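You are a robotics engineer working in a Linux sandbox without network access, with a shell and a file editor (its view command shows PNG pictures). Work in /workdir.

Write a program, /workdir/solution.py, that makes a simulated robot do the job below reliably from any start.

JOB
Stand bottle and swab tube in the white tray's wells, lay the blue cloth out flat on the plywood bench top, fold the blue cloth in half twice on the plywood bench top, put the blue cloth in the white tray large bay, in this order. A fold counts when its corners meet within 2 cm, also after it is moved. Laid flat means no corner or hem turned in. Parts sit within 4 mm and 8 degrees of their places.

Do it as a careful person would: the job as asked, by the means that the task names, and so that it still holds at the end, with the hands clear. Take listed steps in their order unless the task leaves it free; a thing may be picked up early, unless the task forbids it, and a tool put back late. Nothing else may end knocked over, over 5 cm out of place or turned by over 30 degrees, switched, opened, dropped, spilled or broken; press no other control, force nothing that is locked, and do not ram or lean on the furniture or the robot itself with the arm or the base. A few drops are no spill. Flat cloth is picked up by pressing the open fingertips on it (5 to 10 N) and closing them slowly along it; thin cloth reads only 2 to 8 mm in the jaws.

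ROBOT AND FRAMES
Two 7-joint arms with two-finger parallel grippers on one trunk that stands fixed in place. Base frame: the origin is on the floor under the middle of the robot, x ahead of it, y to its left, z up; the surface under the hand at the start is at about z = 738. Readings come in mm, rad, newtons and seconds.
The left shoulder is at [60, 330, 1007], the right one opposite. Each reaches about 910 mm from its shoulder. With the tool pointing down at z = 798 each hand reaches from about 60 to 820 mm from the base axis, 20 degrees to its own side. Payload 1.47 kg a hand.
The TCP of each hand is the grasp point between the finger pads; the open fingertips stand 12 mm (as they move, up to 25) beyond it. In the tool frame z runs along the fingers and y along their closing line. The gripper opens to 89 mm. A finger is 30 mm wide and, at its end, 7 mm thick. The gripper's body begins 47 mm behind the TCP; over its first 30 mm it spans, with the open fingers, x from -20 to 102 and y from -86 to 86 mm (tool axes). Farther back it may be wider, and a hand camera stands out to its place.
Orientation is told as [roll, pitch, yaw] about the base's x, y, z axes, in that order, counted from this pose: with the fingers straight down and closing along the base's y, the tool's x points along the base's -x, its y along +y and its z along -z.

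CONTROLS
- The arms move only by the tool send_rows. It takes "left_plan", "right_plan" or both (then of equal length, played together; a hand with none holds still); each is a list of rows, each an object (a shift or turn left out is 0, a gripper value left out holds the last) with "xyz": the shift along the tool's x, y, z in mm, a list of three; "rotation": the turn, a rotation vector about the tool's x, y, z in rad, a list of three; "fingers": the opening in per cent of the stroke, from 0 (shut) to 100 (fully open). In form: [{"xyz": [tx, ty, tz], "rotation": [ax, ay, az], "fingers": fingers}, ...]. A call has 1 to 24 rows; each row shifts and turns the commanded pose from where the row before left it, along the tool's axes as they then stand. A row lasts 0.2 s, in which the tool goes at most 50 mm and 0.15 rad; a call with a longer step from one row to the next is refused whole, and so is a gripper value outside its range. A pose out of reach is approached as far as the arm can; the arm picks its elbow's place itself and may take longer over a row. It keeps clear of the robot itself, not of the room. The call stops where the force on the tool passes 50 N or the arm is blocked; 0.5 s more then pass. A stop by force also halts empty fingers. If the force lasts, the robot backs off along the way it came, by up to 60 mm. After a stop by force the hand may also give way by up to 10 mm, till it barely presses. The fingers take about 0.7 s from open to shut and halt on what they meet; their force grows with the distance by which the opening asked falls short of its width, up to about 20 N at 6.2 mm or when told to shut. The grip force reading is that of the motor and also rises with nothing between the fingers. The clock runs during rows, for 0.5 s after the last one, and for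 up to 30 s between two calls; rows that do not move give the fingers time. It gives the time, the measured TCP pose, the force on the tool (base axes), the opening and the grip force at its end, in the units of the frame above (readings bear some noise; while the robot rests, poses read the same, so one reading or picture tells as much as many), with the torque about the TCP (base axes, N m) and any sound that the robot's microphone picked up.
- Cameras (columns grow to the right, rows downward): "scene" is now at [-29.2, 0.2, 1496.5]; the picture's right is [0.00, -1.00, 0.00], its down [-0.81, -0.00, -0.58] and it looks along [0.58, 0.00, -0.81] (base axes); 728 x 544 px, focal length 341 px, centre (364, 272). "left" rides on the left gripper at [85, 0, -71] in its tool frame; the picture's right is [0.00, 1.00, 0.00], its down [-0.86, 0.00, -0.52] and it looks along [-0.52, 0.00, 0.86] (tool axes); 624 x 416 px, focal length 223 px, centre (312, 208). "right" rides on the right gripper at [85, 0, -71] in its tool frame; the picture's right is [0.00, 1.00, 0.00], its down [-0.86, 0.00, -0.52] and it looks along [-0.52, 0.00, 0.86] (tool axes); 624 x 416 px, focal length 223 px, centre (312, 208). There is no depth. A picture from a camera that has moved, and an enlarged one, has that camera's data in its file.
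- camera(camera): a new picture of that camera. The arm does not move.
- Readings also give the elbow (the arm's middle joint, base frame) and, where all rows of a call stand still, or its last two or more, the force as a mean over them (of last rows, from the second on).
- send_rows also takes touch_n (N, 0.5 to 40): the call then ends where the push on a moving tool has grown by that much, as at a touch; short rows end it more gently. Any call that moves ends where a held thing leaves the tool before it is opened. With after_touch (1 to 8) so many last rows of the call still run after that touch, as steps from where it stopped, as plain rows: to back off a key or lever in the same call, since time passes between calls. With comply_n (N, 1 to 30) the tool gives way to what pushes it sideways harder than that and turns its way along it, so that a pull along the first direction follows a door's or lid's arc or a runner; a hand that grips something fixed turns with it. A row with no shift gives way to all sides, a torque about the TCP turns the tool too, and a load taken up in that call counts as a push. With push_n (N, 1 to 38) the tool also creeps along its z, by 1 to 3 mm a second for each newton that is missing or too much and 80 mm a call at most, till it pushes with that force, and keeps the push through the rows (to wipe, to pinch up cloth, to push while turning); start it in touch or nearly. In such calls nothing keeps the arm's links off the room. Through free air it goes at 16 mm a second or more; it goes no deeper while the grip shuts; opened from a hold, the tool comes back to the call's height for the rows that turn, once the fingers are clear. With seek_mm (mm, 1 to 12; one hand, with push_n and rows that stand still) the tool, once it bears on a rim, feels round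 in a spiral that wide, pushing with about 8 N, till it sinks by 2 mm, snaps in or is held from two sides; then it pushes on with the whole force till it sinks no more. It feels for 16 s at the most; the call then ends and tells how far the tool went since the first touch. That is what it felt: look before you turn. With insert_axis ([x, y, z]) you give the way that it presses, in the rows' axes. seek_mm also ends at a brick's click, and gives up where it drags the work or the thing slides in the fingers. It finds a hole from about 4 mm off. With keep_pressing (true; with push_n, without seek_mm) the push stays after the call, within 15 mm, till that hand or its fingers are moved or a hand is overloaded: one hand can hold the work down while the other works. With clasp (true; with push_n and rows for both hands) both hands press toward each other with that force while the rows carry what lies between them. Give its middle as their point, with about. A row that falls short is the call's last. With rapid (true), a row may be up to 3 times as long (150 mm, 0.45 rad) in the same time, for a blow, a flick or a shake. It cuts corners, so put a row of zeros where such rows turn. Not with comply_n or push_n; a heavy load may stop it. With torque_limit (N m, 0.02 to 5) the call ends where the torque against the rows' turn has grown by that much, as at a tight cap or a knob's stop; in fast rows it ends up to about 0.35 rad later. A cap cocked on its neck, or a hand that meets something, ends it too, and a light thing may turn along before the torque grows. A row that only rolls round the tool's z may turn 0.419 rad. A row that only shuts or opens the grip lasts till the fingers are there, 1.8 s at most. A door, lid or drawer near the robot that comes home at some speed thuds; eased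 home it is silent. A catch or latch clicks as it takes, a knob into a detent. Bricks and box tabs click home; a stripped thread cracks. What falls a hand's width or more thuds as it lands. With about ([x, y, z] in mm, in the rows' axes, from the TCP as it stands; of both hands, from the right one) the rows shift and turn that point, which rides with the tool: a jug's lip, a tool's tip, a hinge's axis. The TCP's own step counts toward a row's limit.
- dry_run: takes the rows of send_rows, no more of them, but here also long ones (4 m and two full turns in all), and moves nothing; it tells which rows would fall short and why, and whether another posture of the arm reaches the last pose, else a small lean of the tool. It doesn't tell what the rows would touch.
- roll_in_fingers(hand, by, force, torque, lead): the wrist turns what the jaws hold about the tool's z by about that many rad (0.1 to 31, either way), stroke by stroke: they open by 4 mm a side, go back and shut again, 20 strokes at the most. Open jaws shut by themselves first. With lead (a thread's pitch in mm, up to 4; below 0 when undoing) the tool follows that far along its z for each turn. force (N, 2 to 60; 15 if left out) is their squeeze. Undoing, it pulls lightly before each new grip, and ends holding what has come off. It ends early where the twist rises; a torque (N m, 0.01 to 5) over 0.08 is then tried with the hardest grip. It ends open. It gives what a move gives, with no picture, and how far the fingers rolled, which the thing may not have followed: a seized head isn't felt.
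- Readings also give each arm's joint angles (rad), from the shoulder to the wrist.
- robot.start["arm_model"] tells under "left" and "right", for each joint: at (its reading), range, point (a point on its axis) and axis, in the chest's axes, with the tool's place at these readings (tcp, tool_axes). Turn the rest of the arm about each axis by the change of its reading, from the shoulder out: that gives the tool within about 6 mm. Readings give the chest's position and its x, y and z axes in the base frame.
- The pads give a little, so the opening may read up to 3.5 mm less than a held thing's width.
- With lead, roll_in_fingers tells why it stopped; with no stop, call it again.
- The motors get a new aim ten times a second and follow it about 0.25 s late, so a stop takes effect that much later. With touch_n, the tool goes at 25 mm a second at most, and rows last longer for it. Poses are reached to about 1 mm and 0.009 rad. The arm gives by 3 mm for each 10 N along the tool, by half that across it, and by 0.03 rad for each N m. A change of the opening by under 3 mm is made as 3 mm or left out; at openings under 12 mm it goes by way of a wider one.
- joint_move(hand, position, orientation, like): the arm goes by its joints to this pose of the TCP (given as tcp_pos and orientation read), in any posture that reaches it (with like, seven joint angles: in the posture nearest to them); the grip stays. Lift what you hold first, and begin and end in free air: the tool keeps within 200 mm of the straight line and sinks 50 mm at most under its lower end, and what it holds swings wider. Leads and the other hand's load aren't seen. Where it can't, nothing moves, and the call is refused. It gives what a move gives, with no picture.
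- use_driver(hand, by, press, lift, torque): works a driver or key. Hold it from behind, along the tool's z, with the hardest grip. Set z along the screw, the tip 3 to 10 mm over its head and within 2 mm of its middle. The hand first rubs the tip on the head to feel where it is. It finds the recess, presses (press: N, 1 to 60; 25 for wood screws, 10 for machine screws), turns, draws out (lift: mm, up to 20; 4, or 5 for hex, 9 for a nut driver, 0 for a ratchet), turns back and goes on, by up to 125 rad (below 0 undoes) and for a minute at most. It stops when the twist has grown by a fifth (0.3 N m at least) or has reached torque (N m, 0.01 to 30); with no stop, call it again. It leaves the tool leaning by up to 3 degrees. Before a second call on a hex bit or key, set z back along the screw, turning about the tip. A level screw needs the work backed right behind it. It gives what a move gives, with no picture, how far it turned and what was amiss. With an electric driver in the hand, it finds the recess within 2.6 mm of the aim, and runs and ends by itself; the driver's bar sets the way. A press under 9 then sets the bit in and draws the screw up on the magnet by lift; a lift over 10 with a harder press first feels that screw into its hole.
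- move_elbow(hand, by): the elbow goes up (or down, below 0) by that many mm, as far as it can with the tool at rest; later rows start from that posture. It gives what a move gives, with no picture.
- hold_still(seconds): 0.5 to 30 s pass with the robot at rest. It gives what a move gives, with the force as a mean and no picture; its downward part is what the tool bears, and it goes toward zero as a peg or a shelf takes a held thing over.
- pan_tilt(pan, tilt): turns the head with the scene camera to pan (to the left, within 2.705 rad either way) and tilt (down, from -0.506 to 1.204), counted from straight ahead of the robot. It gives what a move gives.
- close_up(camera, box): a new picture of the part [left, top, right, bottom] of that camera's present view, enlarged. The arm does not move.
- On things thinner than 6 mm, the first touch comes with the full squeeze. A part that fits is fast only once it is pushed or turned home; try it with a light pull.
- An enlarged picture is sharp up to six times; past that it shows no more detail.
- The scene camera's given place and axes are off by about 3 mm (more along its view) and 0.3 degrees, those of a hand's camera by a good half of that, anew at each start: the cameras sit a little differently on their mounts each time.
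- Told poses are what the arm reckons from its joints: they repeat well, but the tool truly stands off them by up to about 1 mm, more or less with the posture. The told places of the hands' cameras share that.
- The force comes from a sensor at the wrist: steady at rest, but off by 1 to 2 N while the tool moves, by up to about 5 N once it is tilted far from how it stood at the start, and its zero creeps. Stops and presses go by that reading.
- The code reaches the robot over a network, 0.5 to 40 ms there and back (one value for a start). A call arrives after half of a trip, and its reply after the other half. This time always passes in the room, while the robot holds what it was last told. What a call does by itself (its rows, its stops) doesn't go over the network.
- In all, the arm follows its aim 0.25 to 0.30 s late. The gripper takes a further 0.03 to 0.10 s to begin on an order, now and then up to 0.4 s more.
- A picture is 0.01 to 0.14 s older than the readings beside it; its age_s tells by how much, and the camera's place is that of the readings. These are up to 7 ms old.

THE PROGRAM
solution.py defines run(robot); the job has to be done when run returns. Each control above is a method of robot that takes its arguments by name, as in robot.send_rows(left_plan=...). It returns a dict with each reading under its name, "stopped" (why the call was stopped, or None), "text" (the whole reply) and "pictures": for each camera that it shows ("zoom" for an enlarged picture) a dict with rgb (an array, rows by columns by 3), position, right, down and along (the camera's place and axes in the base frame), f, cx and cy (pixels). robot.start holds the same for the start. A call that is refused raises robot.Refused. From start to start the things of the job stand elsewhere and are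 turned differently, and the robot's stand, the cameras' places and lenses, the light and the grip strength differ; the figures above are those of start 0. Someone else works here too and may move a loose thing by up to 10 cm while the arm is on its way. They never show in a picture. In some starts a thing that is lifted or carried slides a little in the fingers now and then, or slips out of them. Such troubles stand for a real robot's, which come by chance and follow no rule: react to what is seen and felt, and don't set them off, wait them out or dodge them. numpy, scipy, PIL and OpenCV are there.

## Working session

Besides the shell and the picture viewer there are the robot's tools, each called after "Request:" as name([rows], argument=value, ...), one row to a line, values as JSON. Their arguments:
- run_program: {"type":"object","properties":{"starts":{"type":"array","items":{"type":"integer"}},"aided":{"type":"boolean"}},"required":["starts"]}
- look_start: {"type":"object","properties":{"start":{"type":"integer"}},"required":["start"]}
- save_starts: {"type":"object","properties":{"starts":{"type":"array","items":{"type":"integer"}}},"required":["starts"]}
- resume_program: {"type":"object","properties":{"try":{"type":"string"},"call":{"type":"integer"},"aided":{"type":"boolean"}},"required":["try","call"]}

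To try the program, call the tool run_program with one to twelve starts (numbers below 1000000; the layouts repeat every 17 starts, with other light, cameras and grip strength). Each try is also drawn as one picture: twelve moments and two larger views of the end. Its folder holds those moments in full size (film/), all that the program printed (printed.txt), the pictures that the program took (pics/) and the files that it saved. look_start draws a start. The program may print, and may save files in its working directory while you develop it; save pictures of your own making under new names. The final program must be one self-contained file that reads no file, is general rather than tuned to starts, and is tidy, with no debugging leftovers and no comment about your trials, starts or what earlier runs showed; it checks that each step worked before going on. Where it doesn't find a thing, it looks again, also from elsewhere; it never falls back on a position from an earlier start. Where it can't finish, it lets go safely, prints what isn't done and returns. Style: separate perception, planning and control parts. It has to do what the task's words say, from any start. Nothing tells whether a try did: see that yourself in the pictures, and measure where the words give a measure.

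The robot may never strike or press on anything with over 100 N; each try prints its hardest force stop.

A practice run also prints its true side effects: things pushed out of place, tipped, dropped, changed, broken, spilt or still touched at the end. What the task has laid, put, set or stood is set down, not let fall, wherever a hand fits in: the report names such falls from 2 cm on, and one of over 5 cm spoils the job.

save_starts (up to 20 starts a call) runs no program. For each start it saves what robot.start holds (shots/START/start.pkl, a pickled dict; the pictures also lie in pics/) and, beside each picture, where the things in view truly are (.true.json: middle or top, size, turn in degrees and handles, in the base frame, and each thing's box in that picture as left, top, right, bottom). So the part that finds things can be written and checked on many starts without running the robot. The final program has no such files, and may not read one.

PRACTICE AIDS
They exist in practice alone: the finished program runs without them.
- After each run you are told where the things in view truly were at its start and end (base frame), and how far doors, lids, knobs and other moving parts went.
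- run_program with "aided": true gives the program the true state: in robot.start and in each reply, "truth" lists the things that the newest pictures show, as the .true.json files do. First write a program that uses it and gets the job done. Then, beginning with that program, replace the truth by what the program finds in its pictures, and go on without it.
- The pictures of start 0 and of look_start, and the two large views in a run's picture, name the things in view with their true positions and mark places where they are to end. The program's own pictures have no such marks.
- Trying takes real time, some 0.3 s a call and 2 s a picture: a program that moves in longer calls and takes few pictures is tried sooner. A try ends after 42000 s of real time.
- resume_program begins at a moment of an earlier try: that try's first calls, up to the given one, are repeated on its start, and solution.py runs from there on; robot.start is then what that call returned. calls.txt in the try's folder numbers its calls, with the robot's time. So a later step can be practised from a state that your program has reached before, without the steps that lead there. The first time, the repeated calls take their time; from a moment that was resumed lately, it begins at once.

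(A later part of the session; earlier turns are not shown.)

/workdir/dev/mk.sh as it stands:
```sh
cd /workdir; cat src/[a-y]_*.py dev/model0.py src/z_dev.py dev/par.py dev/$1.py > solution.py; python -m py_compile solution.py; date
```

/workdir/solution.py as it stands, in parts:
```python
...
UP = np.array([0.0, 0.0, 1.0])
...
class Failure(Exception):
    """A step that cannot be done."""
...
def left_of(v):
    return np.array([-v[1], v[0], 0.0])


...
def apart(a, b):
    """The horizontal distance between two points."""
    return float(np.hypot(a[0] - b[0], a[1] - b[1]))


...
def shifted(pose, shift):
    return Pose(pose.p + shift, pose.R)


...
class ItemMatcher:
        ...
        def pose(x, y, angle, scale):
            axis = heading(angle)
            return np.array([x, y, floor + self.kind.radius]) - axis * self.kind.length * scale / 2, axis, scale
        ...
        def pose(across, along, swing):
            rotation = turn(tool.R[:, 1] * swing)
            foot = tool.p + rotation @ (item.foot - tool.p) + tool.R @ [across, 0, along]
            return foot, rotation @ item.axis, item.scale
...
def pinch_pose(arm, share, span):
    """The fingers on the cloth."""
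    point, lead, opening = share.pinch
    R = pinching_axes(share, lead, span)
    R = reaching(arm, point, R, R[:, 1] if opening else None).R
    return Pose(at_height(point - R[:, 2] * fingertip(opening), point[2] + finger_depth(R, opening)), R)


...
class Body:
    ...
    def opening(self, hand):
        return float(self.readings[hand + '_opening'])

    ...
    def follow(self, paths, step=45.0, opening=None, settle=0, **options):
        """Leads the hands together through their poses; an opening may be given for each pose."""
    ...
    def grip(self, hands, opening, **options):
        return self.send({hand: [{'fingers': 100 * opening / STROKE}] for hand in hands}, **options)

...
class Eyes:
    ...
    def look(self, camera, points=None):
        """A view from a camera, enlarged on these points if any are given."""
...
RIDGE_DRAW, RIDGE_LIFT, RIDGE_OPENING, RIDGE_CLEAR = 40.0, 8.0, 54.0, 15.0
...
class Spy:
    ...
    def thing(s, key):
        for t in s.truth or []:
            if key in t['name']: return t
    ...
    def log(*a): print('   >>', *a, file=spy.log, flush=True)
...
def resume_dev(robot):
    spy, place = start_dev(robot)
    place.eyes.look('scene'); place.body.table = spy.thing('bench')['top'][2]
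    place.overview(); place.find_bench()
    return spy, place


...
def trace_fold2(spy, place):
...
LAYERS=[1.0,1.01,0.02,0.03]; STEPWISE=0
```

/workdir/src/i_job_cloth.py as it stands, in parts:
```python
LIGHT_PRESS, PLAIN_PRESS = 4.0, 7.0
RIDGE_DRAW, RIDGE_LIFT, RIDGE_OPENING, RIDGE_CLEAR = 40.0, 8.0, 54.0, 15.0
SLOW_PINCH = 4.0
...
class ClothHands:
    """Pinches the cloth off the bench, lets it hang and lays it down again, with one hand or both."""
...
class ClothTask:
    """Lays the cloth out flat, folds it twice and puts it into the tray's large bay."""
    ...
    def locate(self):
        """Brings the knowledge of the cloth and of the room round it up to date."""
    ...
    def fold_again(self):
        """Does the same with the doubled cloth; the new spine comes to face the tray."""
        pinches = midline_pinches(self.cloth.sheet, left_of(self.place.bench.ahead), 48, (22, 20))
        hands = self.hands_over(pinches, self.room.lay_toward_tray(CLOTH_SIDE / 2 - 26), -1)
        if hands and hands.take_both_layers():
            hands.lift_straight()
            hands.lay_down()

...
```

View /workdir/tmp/a.png

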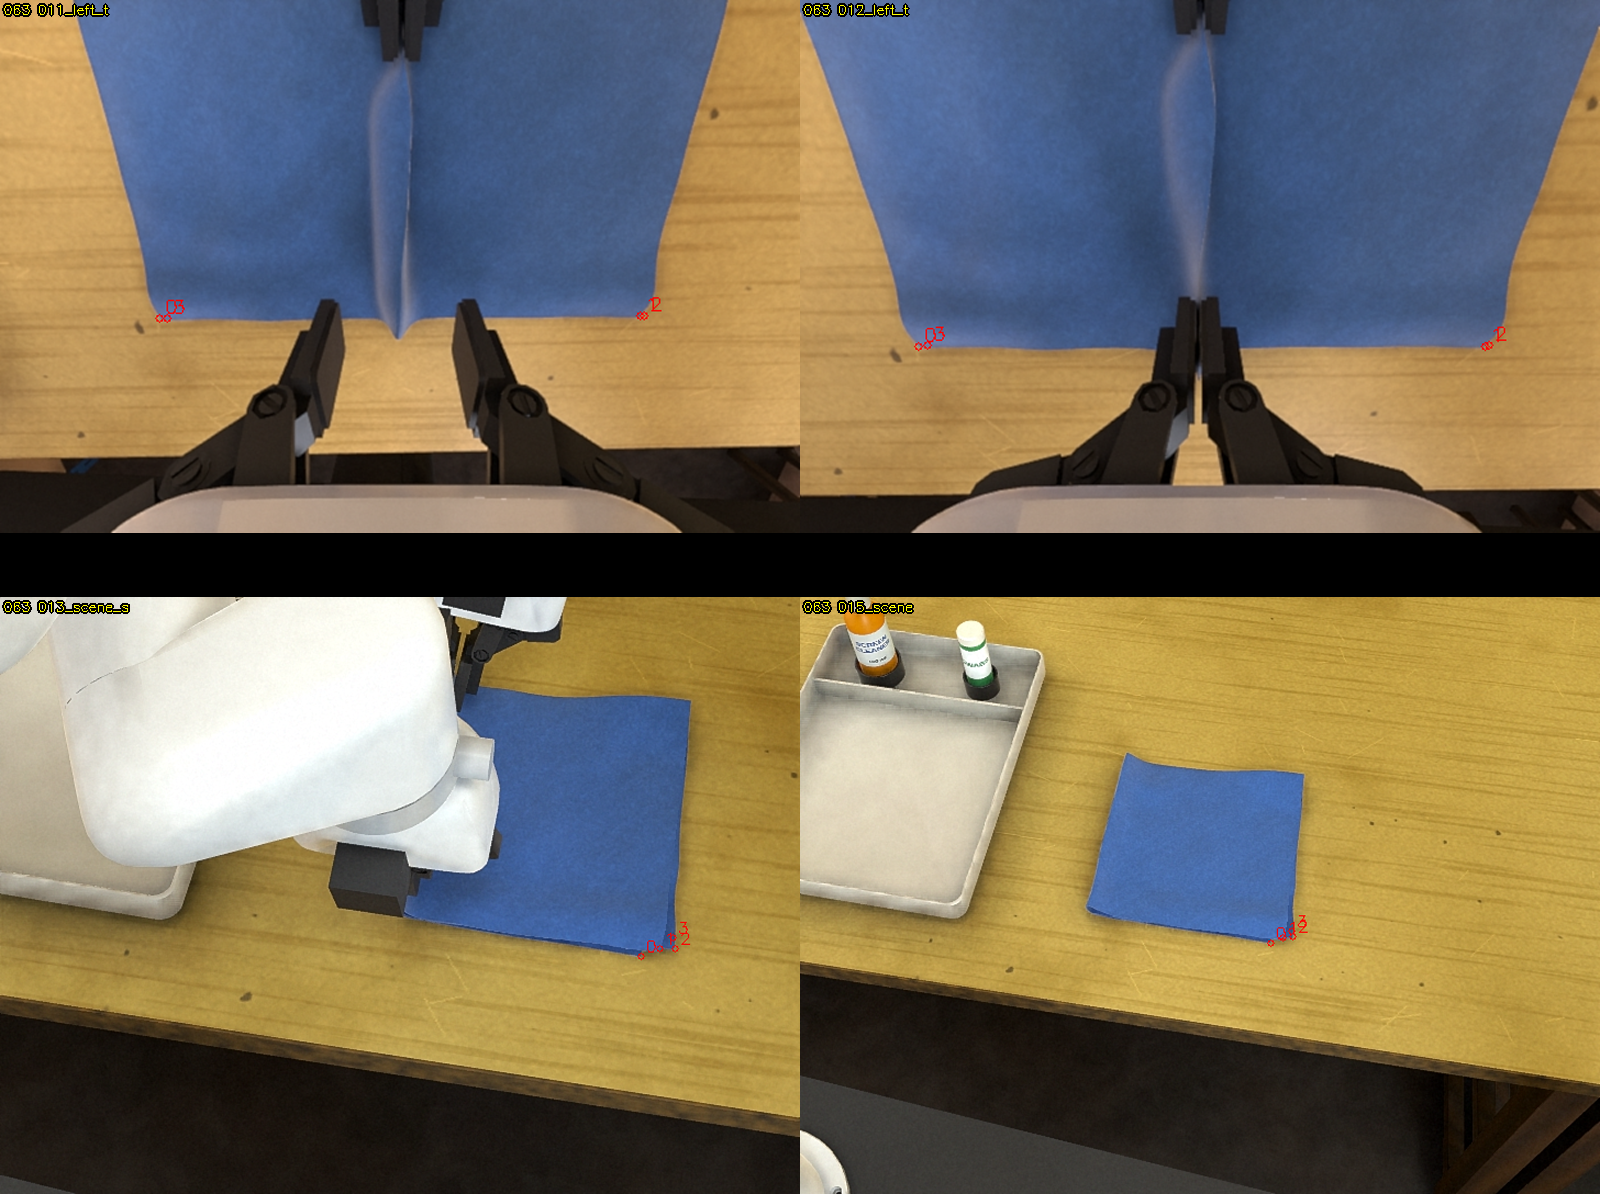

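```bash
cd /workdir && sed -i 's/= 40.0, 8.0, 54.0, 15.0/= 48.0, 8.0, 54.0, 9.0/' src/i_job_cloth.py && cat > dev/x23.py <<'EOF'
def run(robot):
    spy, place = resume_dev(robot); task = ClothTask(place); ahead = place.bench.ahead; body = place.body
    spy.layer = np.array(LAYERS)
    trace_fold2(spy, place)
    def show(lead):
        p = body.pose('left'); tip = p.p + p.R[:, 2] * 25
        spy.tag = '_s'; place.eyes.look('right'); spy.tag = ''
        q = np.array(spy.thing('cloth')['own_corners'])[np.argsort(spy.layer)] - tip
        log('course h%.0f' % (tip[2] - body.table), *['(%.0f %.0f %.0f)' % (-v @ lead, v @ left_of(lead), -v[2]) for v in q], body.opening('left'))
    plain = ClothHands.carry
    def carry(self, course, step):
        for c in course[-1:] if len(course) == 4 else course:
            plain(self, course if len(course) == 4 else [c], step); show(c[1])
    ClothHands.carry = carry
    task.locate(); task.fold_again(); task.locate()
    print(*[l[6:] for l in open('log.txt') if '>> reach' in l or '>> offsets' in l or '>> course' in l])
EOF
sh dev/mk.sh x23 && echo "LAYERS=[1.0,1.01,0.02,0.03]; STEPWISE=0" >> solution.py
```

```text
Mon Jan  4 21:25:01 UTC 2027
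```

Request:
resume_program(try="062_start36", call=262, aided=true)

```text
start 36: the program ran to its end; ended at 585 s after 54 calls; force stops 0; side effects: none; picture: runs/064_start36/film.png
truly, at the start (base frame, mm): orange cleaner bottle middle [427.0, -161.0, 760.0], turned -85.0 degrees; green swab tube middle [424.0, -218.0, 754.0], turned -91.0 degrees; blue cloth middle [579.0, -156.0, 762.0], its own corners [[704.0, -212.0, 742.0], [654.0, -131.0, 742.0], [504.0, -99.0, 742.0], [529.0, -219.0, 753.0]], 28% lying open; plywood bench top top [659.0, 296.0, 742.0], turned -86.0 degrees; white tray large bay top [421.0, 378.0, 745.0], turned -86.0 degrees; white cleaning tray middle [457.0, 381.0, 756.0], turned -86.0 degrees
truly, at the end (base frame, mm): orange cleaner bottle middle [562.0, 443.0, 804.0], turned -56.0 degrees; green swab tube middle [569.0, 342.0, 785.0], turned -71.0 degrees; blue cloth middle [431.0, 99.0, 744.0], its own corners [[352.0, 25.0, 742.0], [356.0, 17.0, 746.0], [357.0, 13.0, 746.0], [360.0, 14.0, 742.0]], 26% lying open; plywood bench top top [659.0, 296.0, 742.0], turned -86.0 degrees; white tray large bay top [421.0, 384.0, 745.0], turned -87.0 degrees; white cleaning tray middle [457.0, 386.0, 756.0], turned -87.0 degrees
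53 fold2 o 2.8 e-0 O 3.2 2.8 26 G2=14 reach before top [-166.  169.] bottom [-169.  166.] [48.0, 48.4]
 reach pinch top [-164.  167.] bottom [-167.  163.] [48.0, 2.8]
 reach ridge top [-145.  147.] bottom [-148.  144.] [48.0, 2.8]
 reach grasped top [-125.  131.] bottom [-130.  131.] [3.2, 2.8]
 course h184 (-5 28 146) (2 25 148) (11 25 149) (15 28 142) 3.2
 course h184 (5 26 145) (11 23 147) (20 25 149) (24 29 139) 3.2
 course h165 (1 26 145) (3 24 147) (12 25 149) (15 28 140) 3.2
 course h64 (-1 26 146) (6 24 148) (15 26 150) (19 29 141) 3.2
 course h35 (115 33 35) (125 27 35) (126 30 31) (123 31 31) 3.2
 course h35 (113 37 35) (122 31 35) (124 34 31) (120 35 31) 3.2
 course h36 (113 37 36) (122 31 36) (123 34 32) (120 36 32) 3.2
 course h35 (114 37 35) (123 30 35) (123 33 31) (120 34 31) 3.2
 course h35 (113 38 35) (123 30 35) (123 33 31) (119 34 31) 3.2
 course h16 (124 29 16) (135 22 16) (137 25 12) (133 26 12) 3.6
 offsets (12 -7 0) (12 -4 4) (8 -3 4)
```

```bash
cd /workdir && cat > dev/x24.py <<'EOF'
def probe(spy, place):
    body = place.body
    def width():
        spy.tag = '_t'; place.eyes.look('left'); spy.tag = ''; o = np.array(spy.thing('cloth')['own_corners']); top = spy.layer > 0.5
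        return np.array([apart(*o[top]), apart(*o[~top])])
    def grasp_ridge(self):
        poses = {hand: pinch_pose(body.arms[hand], share, self.span) for hand, share in self.shares.items()}
        w0 = width(); print('W', w0.round(), end=' ')
        for h in (18, 16, 14, 12, 10, 8, 6):
            body.follow({hand: [shifted(pose, UP * 40)] * (h == 18) + [shifted(pose, UP * h)] for hand, pose in poses.items()}, step=15, opening=RIDGE_OPENING, settle=1)
            body.grip(self.shares, 0); print('h%d: %.1f' % (h, body.opening(*self.shares)), (w0 - width()).round(), end='; ')
            body.grip(self.shares, RIDGE_OPENING)
        raise Failure('probed')
    ClothHands.grasp_ridge = grasp_ridge
def run(robot):
    spy, place = resume_dev(robot); task = ClothTask(place)
    spy.layer = np.array(LAYERS); probe(spy, place)
    task.locate()
    try: task.fold_again()
    except Failure: pass
EOF
sh dev/mk.sh x24 && echo "LAYERS=[1.0,1.01,0.02,0.03]; STEPWISE=0" >> solution.py
```

```text
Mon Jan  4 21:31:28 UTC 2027
```

Request:
resume_program(try="062_start36", call=262, aided=true)

```text
start 36: the program ran to its end; ended at 578 s after 49 calls; force stops 0; side effects: screen cloth is still touched; picture: runs/065_start36/film.png
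truly, at the start (base frame, mm): orange cleaner bottle middle [427.0, -161.0, 760.0], turned -85.0 degrees; green swab tube middle [424.0, -218.0, 754.0], turned -91.0 degrees; blue cloth middle [579.0, -156.0, 762.0], its own corners [[704.0, -212.0, 742.0], [654.0, -131.0, 742.0], [504.0, -99.0, 742.0], [529.0, -219.0, 753.0]], 28% lying open; plywood bench top top [659.0, 296.0, 742.0], turned -86.0 degrees; white tray large bay top [421.0, 378.0, 745.0], turned -86.0 degrees; white cleaning tray middle [457.0, 381.0, 756.0], turned -86.0 degrees
truly, at the end (base frame, mm): orange cleaner bottle middle [562.0, 443.0, 804.0], turned -56.0 degrees; green swab tube middle [569.0, 342.0, 785.0], turned -71.0 degrees; blue cloth middle [465.0, 1.0, 747.0], its own corners [[365.0, 105.0, 743.0], [375.0, -109.0, 744.0], [374.0, -111.0, 743.0], [369.0, 105.0, 742.0]], 41% lying open; plywood bench top top [659.0, 296.0, 742.0], turned -86.0 degrees; white cleaning tray middle [457.0, 386.0, 756.0], turned -87.0 degrees
53 fold2 o 2.8 e-1 W [286. 285.] h18: 3.2 [28. 29.]; h16: 3.2 [29. 30.]; h14: 3.2 [29. 29.]; h12: 3.2 [32. 30.]; h10: 3.2 [37. 32.]; h8: 3.6 [48. 36.]; h6: 3.2 [73. 70.];
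```

```bash
cd /workdir && sh dev/mk.sh x24 && echo "LAYERS=[0.0,0.01,1.02,1.03]; STEPWISE=0" >> solution.py
```

```text
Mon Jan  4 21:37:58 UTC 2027
```

Request:
resume_program(try="035_start2", call=271, aided=true)

```text
start 2: the program ran to its end; ended at 556 s after 49 calls; force stops 0; side effects: screen cloth is still touched; picture: runs/066_start2/film.png
truly, at the start (base frame, mm): orange cleaner bottle middle [427.0, -161.0, 760.0], turned -85.0 degrees; green swab tube middle [424.0, -218.0, 754.0], turned -91.0 degrees; blue cloth middle [579.0, -156.0, 762.0], its own corners [[704.0, -212.0, 742.0], [654.0, -131.0, 742.0], [504.0, -99.0, 742.0], [529.0, -219.0, 753.0]], 28% lying open; plywood bench top top [659.0, 296.0, 742.0], turned -86.0 degrees; white tray large bay top [421.0, 378.0, 745.0], turned -86.0 degrees; white cleaning tray middle [457.0, 381.0, 756.0], turned -86.0 degrees
truly, at the end (base frame, mm): orange cleaner bottle middle [561.0, 439.0, 804.0], turned -54.0 degrees; green swab tube middle [569.0, 336.0, 785.0], turned -62.0 degrees; blue cloth middle [474.0, 1.0, 746.0], its own corners [[392.0, -129.0, 747.0], [380.0, 118.0, 749.0], [379.0, 114.0, 748.0], [390.0, -113.0, 743.0]], 42% lying open; plywood bench top top [659.0, 296.0, 742.0], turned -86.0 degrees; white tray large bay top [421.0, 378.0, 745.0], turned -86.0 degrees; white cleaning tray middle [457.0, 380.0, 756.0], turned -86.0 degrees
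50 fold2 o 4.0 e-2 W [286. 278.] h18: 2.9 [33. 19.]; h16: 3.2 [34. 22.]; h14: 3.2 [34. 22.]; h12: 3.2 [35. 24.]; h10: 3.2 [40. 27.]; h8: 3.2 [53. 30.]; h6: 3.6 [64. 33.];
```

```bash
cd /workdir && for s in 38 43 45; do echo == $s; awk '/ stow /{n=1} n&&n<=16{print; n++}' runs/062_start$s/log.txt | grep -v "^[0-9]* camera" | sed 's/q \[.*//; s/send_rows t=//' | paste -s | sed 's/\t \+/ /g; s/\t/\n/g' | cut -c1-170; done; tail -22 runs/062_start45/log.txt | cut -c1-150; grep -h inbay runs/062*/log.txt runs/056*/log.txt | cut -c1-45
```

```text
== 38
   >> #66 0.26 stow l 2:167 lead 77 dir 81
257 465.9 wall 4.0 {'left_plan': 24}  left [489.5, 201.1, 842.8] F [-0.2, 0.3, 0.0] o 42.3 0.1 
259 466.9 wall 0.9 {'left_plan': 2}  left [486.5, 199.4, 788.0] F [-0.3, 0.6, 0.0] o 42.3 0.1 
260 468.7 wall 4.0 {'left_plan': 6, 'touch_n': 7.0}  left [486.7, 198.9, 759.4] F [-0.2, 0.4, 0.7] o 42.3 0.0 
261 469.6 wall 5.5 {'left_plan': 2, 'push_n': 7.0}  left [486.8, 198.2, 758.1] F [-2.0, 0.0, 7.5] o 42.8 1.0 
262 472.0 wall 17.3 {'left_plan': 9, 'push_n': 7.0}  left [485.0, 185.2, 760.1] F [0.0, 2.0, 6.5] o 14.3 7.6 
263 473.4 wall 11.2 {'left_plan': 3}  left [484.9, 185.0, 760.2] F [0.2, 1.9, 4.5] o 12.9 25.8  >> say un(l12.9)
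264 477.2 wall 27.4 {'left_plan': 9, 'push_n': 7.0}  >> #69 0.26 stow l 2:164 lead 77 dir 81
270 492.2 wall 4.3 {'left_plan': 24}  left [486.1, 185.5, 841.5] F [-0.1, 0.1, 0.4] o 48.7 0.0 
272 493.4 wall 0.9 {'left_plan': 2}  left [483.1, 183.4, 787.4] F [-0.1, 0.2, 0.4] o 48.7 0.1 
273 495.1 wall 4.5 {'left_plan': 6, 'touch_n': 7.0}  left [483.4, 182.7, 758.1] F [-0.3, 0.9, 2.9] o 48.7 0.1 
274 496.1 wall 8.3 {'left_plan': 2, 'push_n': 7.0}  left [483.1, 181.1, 757.5] F [-1.5, 0.0, 6.1] o 49.3 1.0 
275 498.8 wall 22.2 {'left_plan': 11, 'push_n': 7.0}  left [480.1, 165.8, 760.2] F [0.6, 2.1, 7.2] o 14.0 7.5 
276 500.7 wall 19.0 {'left_plan': 3}  left [479.4, 165.0, 760.3] F [0.5, 1.3, 4.8] o 12.0 26.4  >> say un(l12.0)
277 508.3 wall 59.8 {'left_plan': 10, 'push_n': 7.0}  >> #72 0.26 stow l 2:158 lead 76 dir 81
283 522.5 wall 4.5 {'left_plan': 24}  left [475.5, 159.1, 842.4] F [0.1, 0.2, 0.5] o 55.2 0.0 
285 523.5 wall 0.8 {'left_plan': 2}  left [473.6, 157.9, 786.4] F [0.0, -0.6, 0.2] o 55.2 0.1 
286 525.3 wall 4.1 {'left_plan': 6, 'touch_n': 7.0}  left [473.8, 157.6, 757.4] F [0.0, -0.1, 1.9] o 55.2 0.8 
287 526.3 wall 6.0 {'left_plan': 2, 'push_n': 7.0}  left [473.9, 156.9, 756.7] F [-0.9, 0.0, 6.1] o 55.7 1.5 
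288 529.2 wall 23.0 {'left_plan': 12, 'push_n': 7.0}  left [469.9, 138.3, 760.1] F [0.3, 2.1, 7.2] o 11.5 1.1 
289 535.3 wall 60.6 {'left_plan': 3}  left [469.3, 138.0, 759.9] F [0.6, 0.5, 3.0] o 3.1 7.4 
290 536.2 wall 9.1 {'left_plan': 2}  left [468.5, 137.6, 778.6] F [-0.4, 0.4, 0.2] o 3.1 6.9 
== 43
   >> #101 0.26 stow l 1:171 lead 81 dir 86
398 713.8 wall 4.2 {'left_plan': 23}  left [448.0, 145.7, 855.5] F [0.2, -0.9, 0.2] o 42.5 0.1 
400 714.9 wall 0.9 {'left_plan': 2}  left [446.2, 145.3, 800.5] F [0.0, -0.9, 0.1] o 42.5 0.0 
401 716.7 wall 3.6 {'left_plan': 6, 'touch_n': 7.0}  left [445.8, 145.0, 771.8] F [0.1, -0.7, 2.0] o 42.5 0.3 
402 717.7 wall 4.9 {'left_plan': 2, 'push_n': 7.0}  left [445.8, 143.9, 771.1] F [-0.7, -1.1, 5.1] o 42.5 0.7 
403 720.1 wall 14.8 {'left_plan': 9, 'push_n': 7.0}  left [444.4, 130.2, 772.7] F [0.0, 0.9, 6.8] o 11.2 3.1 
404 722.1 wall 20.4 {'left_plan': 3}  left [443.1, 129.9, 772.6] F [0.4, -0.3, 3.1] o 3.5 27.5 
405 723.1 wall 9.0 {'left_plan': 2}  left [443.5, 130.3, 791.2] F [0.1, -0.7, 0.1] o 3.5 28.6 
== 45
   >> #119 0.26 stow l 2:176 lead 82 dir 88
458 817.8 wall 4.1 {'left_plan': 23}  left [476.0, 158.6, 851.4] F [-0.2, -0.3, -0.8] o 41.6 0.2 
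460 818.8 wall 0.8 {'left_plan': 2}  left [474.1, 154.4, 797.9] F [-0.3, -0.4, -0.9] o 41.6 0.1 
461 820.8 wall 3.8 {'left_plan': 7, 'touch_n': 7.0}  left [474.6, 155.3, 767.9] F [-0.6, 0.1, 1.7] o 41.6 0.1 
462 821.7 wall 4.6 {'left_plan': 2, 'push_n': 7.0}  left [474.7, 154.1, 766.8] F [-1.0, -0.5, 5.4] o 42.4 1.0 
463 824.1 wall 15.5 {'left_plan': 9, 'push_n': 7.0}  left [473.5, 140.7, 768.8] F [-0.6, 2.0, 8.1] o 13.6 4.4 
464 826.1 wall 17.4 {'left_plan': 3}  left [473.3, 140.8, 768.5] F [0.3, 0.6, 3.7] o 3.6 20.5 
465 827.0 wall 6.6 {'left_plan': 2}  left [472.2, 140.7, 786.3] F [-0.2, -0.3, -1.1] o 3.6 20.9 
   >> say o 3.6
466 send_rows t=832.4 wall 37.2 {'left_plan': 24} 
       left [486.9, 416.5, 784.7] F [0.1, -0.4, -0.8] o 3.6 20.7 q [1.6, -1.2, -1.7, 2.3, -1.3, 1.3, -2.5]
467 send_rows t=834.4 wall 6.4 {'left_plan': 7} 
       left [485.9, 432.4, 875.2] F [0.0, 0.0, -0.7] o 27.6 0.0 q [1.5, -1.1, -1.4, 2.2, -1.1, 1.4, -2.6]
468 send_rows t=835.7 wall 1.1 {'left_plan': 4} 
       left [485.6, 432.2, 1011.5] F [0.1, -0.1, -0.9] o 27.6 0.0 q [1.5, -1.0, -1.2, 2.0, -0.9, 1.6, -2.7]
469 send_rows t=839.8 wall 3.1 {'left_plan': 17} 
       left [330.4, 479.8, 1010.4] F [-0.1, -0.4, -0.8] o 27.6 0.0 q [0.6, -0.9, -0.8, 2.4, -0.6, 1.5, -0.7]
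470 close_up scene snap 121 wall 0.9
471 camera scene snap 122 wall 0.8
472 close_up scene snap 123 wall 0.8
   >> state A 0.26 [168.3 172.9 163.  170.5] [6.9 4.3] [[402.0, 273.0, 748.0], [406.0, 273.0, 748.0], [403.0, 275.0, 747.0], [402.0, 273.0, 746.0]]
   >> diag [238.5 238.6] at [178.5 702.6] room 531
   >> say G3=4
   >> offsets (-2 -1 1) (-0 -4 2) (0 0 2)
   >> inbay -75 97 -89 85 0.9806426188554855
473 close_up scene snap 124 wall 0.7
474 camera scene snap 125 wall 0.8
475 close_up scene snap 126 wall 0.9
476 camera scene snap 127 wall 0.8
   >> Not done: stand the bottle in its well.
   >> inbay -84 88 -98 74 0.9707302854187112
   >> inbay -87 86 -96 78 0.9699962630763443
   >> inbay -83 95 -92 91 1.0051663763658585
   >> inbay -80 98 -87 101 0.9863191406410554
   >> inbay -81 96 -90 88 0.972910219931136
   >> inbay -82 103 -81 101 1.025481793834810
   >> inbay -86 91 -96 80 1.018426480552009
   >> inbay -89 90 -92 89 0.9920610257768598
   >> inbay -78 93 -97 79 0.977802252593615
   >> inbay -75 97 -89 85 0.9806426188554855
   >> inbay -87 87 -96 81 1.0086153962722615
   >> inbay -75 100 -89 88 1.0052753969390704
   >> inbay -87 94 -96 80 1.029671751275096
   >> inbay -75 97 -90 85 0.9809394795499947
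```

```bash
cd /workdir && cat src/h_job_items.py
```

```text
# ======================================================================================
# The job
# ======================================================================================

def note(*words):
    """Progress and findings, for whoever watches the robot."""
    print(*words)


class Workplace:
    """What is known of the bench and the tray; kept up to date from the head camera."""

    def __init__(self, robot):
        self.body = Body(robot)
        self.eyes = Eyes(robot, self.body)
        self.bench = self.tray = None

    def overview(self):
        """A look at the whole bench with the hands out of the way."""
        self.body.park('left', 'right')
        z = self.body.table
        reach = [[x, y, z] for x in (300, 860) for y in (-480, 560)]
        for points in (reach, None, reach):
            view = self.eyes.look('scene', points)
            tray = find_tray(view, z)
            if tray is not None:
                self.tray = tray
                return view
        if self.tray is None:
            raise Failure('the tray is not in sight')
        return view

    def survey(self):
        """Finds bench and tray, feels the bench's height and checks the hand cameras."""
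        body = self.body
        view = self.overview()
        self.find_bench()
        spot = free_spot(view, self.bench, self.tray.place(0, -250), 80)
        heights = []
        for hand in SIDE:
            pose = Pose(spot + UP * 120, tool_axes(-UP, -SIDE[hand] * left_of(AHEAD)))
            body.prepare(hand, [pose])
            body.move(hand, shifted(pose, UP * 60), pose, opening=0, settle=2)
            self.eyes.calibrate(hand)
            body.move(hand, shifted(pose, -UP * (100 - fingertip(0))), step=30)
            if body.touch_down(hand, 42):
                heights.append(body.pose(hand).p[2] - fingertip(0))
            body.park(hand)
        if not heights:
            raise Failure('the bench top could not be felt')
        body.table = min(heights) if np.ptp(heights) > 4 else float(np.mean(heights))
        self.overview()
        self.find_bench()

    def find_bench(self):
        for _ in range(3):
            self.bench = find_bench(self.eyes.look('scene'), self.body.table, self.tray)
            if self.bench is not None:
                return
        raise Failure('the edges of the plywood top are not in sight')

    def on_bench(self, point):
        ahead, left = self.bench.coordinates(point)
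        return -10 < ahead < 750 and -60 < left < 1150


class ItemTask:
    """Stands the bottle or the swab tube in its well."""

    def __init__(self, place, kind):
        self.place, self.body, self.eyes, self.kind = place, place.body, place.eyes, kind
        self.scale, self.uncovered = 1.0, 0

    def locate(self):
        view = self.place.overview()
        for _ in range(2):
            item = find_item(view, self.kind, self.body.table, self.place.tray, self.place.on_bench, self.scale)
            if item is not None:
                return view, item
            view = self.eyes.look('scene')
        return view, self.search_by_hand()

    def search_by_hand(self):
        """Looks down on the bench and into the tray with the hand cameras."""
        for hand, point in (('left', self.place.tray.centre), ('right', self.place.bench.place(250, 250))):
            pose = self.body.arms[hand].staging(Pose(point, tool_axes(-UP, AHEAD)), self.body.table + TRAVEL_HEIGHT)
            self.body.prepare(hand, [pose])
            self.body.move(hand, pose, opening=STROKE, settle=1)
            item = find_item(self.eyes.look(hand), self.kind, self.body.table, self.place.tray,
                             self.place.on_bench, self.scale)
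            self.body.park(hand)
            if item is not None:
                return item
        return None

    def is_seated(self, item):
        return item is not None and is_upright(item) and apart(item.foot, self.place.tray.well(self.kind)) < 13

    def run(self):
        for _ in range(12):
            view, item = self.locate()
            if self.is_seated(item):
                return True
            try:
                if item is None:
                    note(f'The {self.kind.name} is not in sight.')
                elif is_upright(item):
                    self.move_to_well(item)
                elif not self.uncover(view, item):
                    self.stand_up(view, item)
            except Slip as slip:
                note(f'The {self.kind.name} slipped.')
                self.give_up_hold(*slip.args)
        return self.is_seated(self.locate()[1])

    def uncover(self, view, item):
        """Draws the cloth off the item's cap if it lies over it; tells whether there was need."""
        cap = item.foot + item.axis * (self.kind.length * item.scale - 8) + UP * 5
        if self.uncovered >= 2 or not cloth_over(view, cap, 6):
            return False
        self.uncovered += 1
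        body, place = self.body, self.place
        point = at_height(cap + item.axis * 58, body.table + 4)
        hand = min(SIDE, key=lambda h: apart(point, body.arms[h].shoulder))
        R = tool_axes(-UP, item.axis)
        poses = [reaching(body.arms[hand], point + item.axis * along + UP * up, R, R[:, 1])
                 for along, up in ((0, 200), (0, 70), (0, 0), (10, 12), (100, 16), (100, 70))]
        body.prepare(hand, poses)
        body.move(hand, *poses[:2], opening=56)
        body.move(hand, poses[2], step=5, touch_n=4)
        body.grip([hand], 0)
        body.move(hand, *poses[3:5], step=15)
        body.grip([hand], 50)
        body.move(hand, poses[5])
        return True

    def look_closer(self, hand, item):
        """Finds the item again with the camera of the hand that hovers over it."""
        view = self.eyes.look(hand, cube(middle_of(item, self.kind), 0.5 * self.kind.length + 10))
        return refine_item(view, self.kind, item)

    def width(self):
        return 2 * self.kind.radius * self.scale

    def grips_body(self, hand):
        return abs(self.body.opening(hand) + 1 - self.width()) < 4.5

    def take(self, hand, item, grasp, clearance):
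        """Lowers the open hand on an item and shuts it; the item in the tool's axes, or None."""
        body = self.body
        body.move(hand, shifted(grasp, UP * clearance), step=20)
        stopped = body.move(hand, grasp, step=5, touch_n=6)
        if stopped and body.pose(hand).p[2] > grasp.p[2] + 4:
            return None
        body.grip([hand], 0)
        if not self.grips_body(hand):
            body.grip([hand], self.width() + 16)
            return None
        held = in_tool(item, body.pose(hand))
        return held._replace(foot=held.foot * [1, 0, 1], axis=unit(held.axis * [1, 0, 1]))

    def carry(self, hand, *poses, **options):
        if has_slipped(self.body.move(hand, *poses, **options)) or not self.grips_body(hand):
            raise Slip(hand)

    def give_up_hold(self, hand):
        """Lowers what the fingers may still have caught, and opens them."""
        if self.body.opening(hand) > 4:
            self.body.touch_down(hand, 55, 2.5)
        self.let_go(hand)

    def check_hold(self, hand, held):
        """The item's place in the hand, taken from a picture if it has clearly swung or slid sideways."""
        tool = self.body.pose(hand)
        item = in_base(held, tool)
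        middle, reach = middle_of(item, self.kind), 0.5 * self.kind.length + 15
        seen = ItemMatcher(self.eyes.look(hand, cube(middle, reach - 15)), self.kind, middle, reach).held(item, tool)
        shift, swing = seen.foot - item.foot, norm(seen.axis - item.axis)
        seen = seen._replace(foot=seen.foot - seen.axis * (shift @ seen.axis))
        slid = norm(seen.foot - item.foot) > 4.5 or swing > 0.1
        return in_tool(seen, tool) if slid and seen.score > 0.3 and norm(shift) < 28 and swing < 0.45 else held

    def set_down(self, hand, held, spot):
        """Stands the held item on the bench and opens the hand."""
        self.carry(hand, carrying(held, spot + UP * 24, UP, level(self.body.pose(hand).R[:, 1])), step=5, touch_n=5)
        self.body.touch_down(hand, 50)
        self.let_go(hand)

    def let_go(self, hand):
        self.body.send({hand: [{'fingers': 100 * (self.width() + extra) / STROKE} for extra in (6, 22)]})

    def stand_up(self, view, item):
        """Takes the lying item, turns it upright and stands it beside the tray."""
        body, kind, place = self.body, self.kind, self.place
        spot = free_spot(view, place.bench, place.tray.place(30, -225), 75)
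        by_tray = min(place.tray.distance(item.foot + item.axis * along) for along in (50, 110)) < 45
        plan = None if by_tray else plan_uprighting(body.arms, kind, item, spot, body.table)
        if plan is None:
            return self.lay_handier(view, item)
        hand, hover = plan.hand, plan.poses[0]
        body.prepare(hand, plan.poses)
        body.move(hand, body.arms[hand].staging(hover, body.table + 200), hover, opening=2 * kind.radius + 17, settle=1)
        item = self.look_closer(hand, item)
        if item is None:
            return
        self.scale = float(np.clip(item.scale, 0.95, 1.05))
        held = self.take(hand, item, side_grasp(kind, item), 45)
        if held is None:
            return
        poses = uprighting_poses(kind, held, body.pose(hand), spot, plan.toward)
        self.carry(hand, poses[0], step=15)
        self.carry(hand, *poses[1:], step=30, settle=1)
        self.set_down(hand, self.check_hold(hand, held), spot)
        body.move(hand, shifted(body.pose(hand), UP * 45 - plan.toward * 60), step=25)

    def lay_handier(self, view, item):
        """Moves an item that lies awkwardly to where it can be stood up."""
        body, kind, bench = self.body, self.kind, self.place.bench
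        spot, axis = free_spot(view, bench, bench.place(130, 330), 85), -left_of(bench.ahead)
        plan = plan_relaying(body.arms, kind, item, spot, axis)
        if plan is None:
            raise Failure(f'the {kind.name} lies out of reach')
        hand, camera = plan
        grasp = waist_grasp(kind, item, camera)
        hover = shifted(grasp, UP * 90)
        body.prepare(hand, [hover, grasp] + relaying_poses(grasp, camera, spot, axis))
        body.move(hand, body.arms[hand].staging(hover, body.table + 200), hover, opening=2 * kind.radius + 17, settle=1)
        item = self.look_closer(hand, item)
        if item is not None and self.take(hand, item, waist_grasp(kind, item, camera), 50) is not None:
            self.carry(hand, *relaying_poses(body.pose(hand), camera, spot, axis), step=25)
            body.touch_down(hand, 55)
            self.let_go(hand)

    def move_to_well(self, item):
        """Takes the standing item from above and lowers it into its well."""
        body, kind, tray = self.body, self.kind, self.place.tray
        camera_side = -left_of(tray.ahead)
        clearance = (kind.length - kind.top_grip) * self.scale + 32
        grasp = top_grasp(kind, item, camera_side)
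        hover = shifted(grasp, UP * (clearance + 25))
        over_well = shifted(grasp, tray.well(kind) - item.foot + UP * 50)
        hand = min(SIDE, key=lambda h: body.arms[h].best_start([hover, grasp, over_well])[1] + (h == 'right'))
        body.prepare(hand, [hover, grasp, over_well])
        body.move(hand, body.arms[hand].staging(hover, body.table + 240), hover, opening=self.width() + 34, settle=1)
        item = self.look_closer(hand, item)
        held = item and self.take(hand, item, top_grasp(kind, item, camera_side), clearance)
        if held is None:
            return
        if not self.insert(hand, held):
            held = self.check_hold(hand, held)
            pose = carrying(held, at_height(item.foot, body.table + 48), UP, level(body.pose(hand).R[:, 1]))
            self.carry(hand, Pose(at_height(body.pose(hand).p, pose.p[2]), pose.R), pose, step=25)
            self.set_down(hand, held, item.foot)
        body.move(hand, shifted(body.pose(hand), UP * clearance), step=20)

    def insert(self, hand, held):
        """Carries the item to its well and lets go of it there; tells whether that came about."""
        body, kind, tray = self.body, self.kind, self.place.tray
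        closing, well = level(body.pose(hand).R[:, 1]), tray.well(kind)

        def over(point, height):
            return carrying(held, at_height(point, body.table + height), UP, closing)

        def height():
            return body.pose(hand).p[2] - over(well, TRAY_FLOOR).p[2]

        for _ in range(2):
            self.carry(hand, over(in_base(held, body.pose(hand)).foot, 48), step=15)
            self.carry(hand, over(well - tray.ahead * 62, 48), step=30, settle=2)
            well = find_well(self.eyes.look(hand, cube(well + UP * 15, 45)), kind, well, tray.scale)
            if well is None:
                return False
            held = self.check_hold(hand, held)
            self.carry(hand, over(well, 48), over(well, WELL_TOP + 15), step=20, settle=1)
            body.touch_down(hand, WELL_TOP + 30, 2.5)
            first_touch = height()
            if first_touch > 14 and self.grips_body(hand):
                body.send({hand: [{}, {}]}, push_n=6, seek_mm=6)
            if height() < max(14, first_touch - 12) or not self.grips_body(hand):
                self.let_go(hand)
                return True
        return False
```

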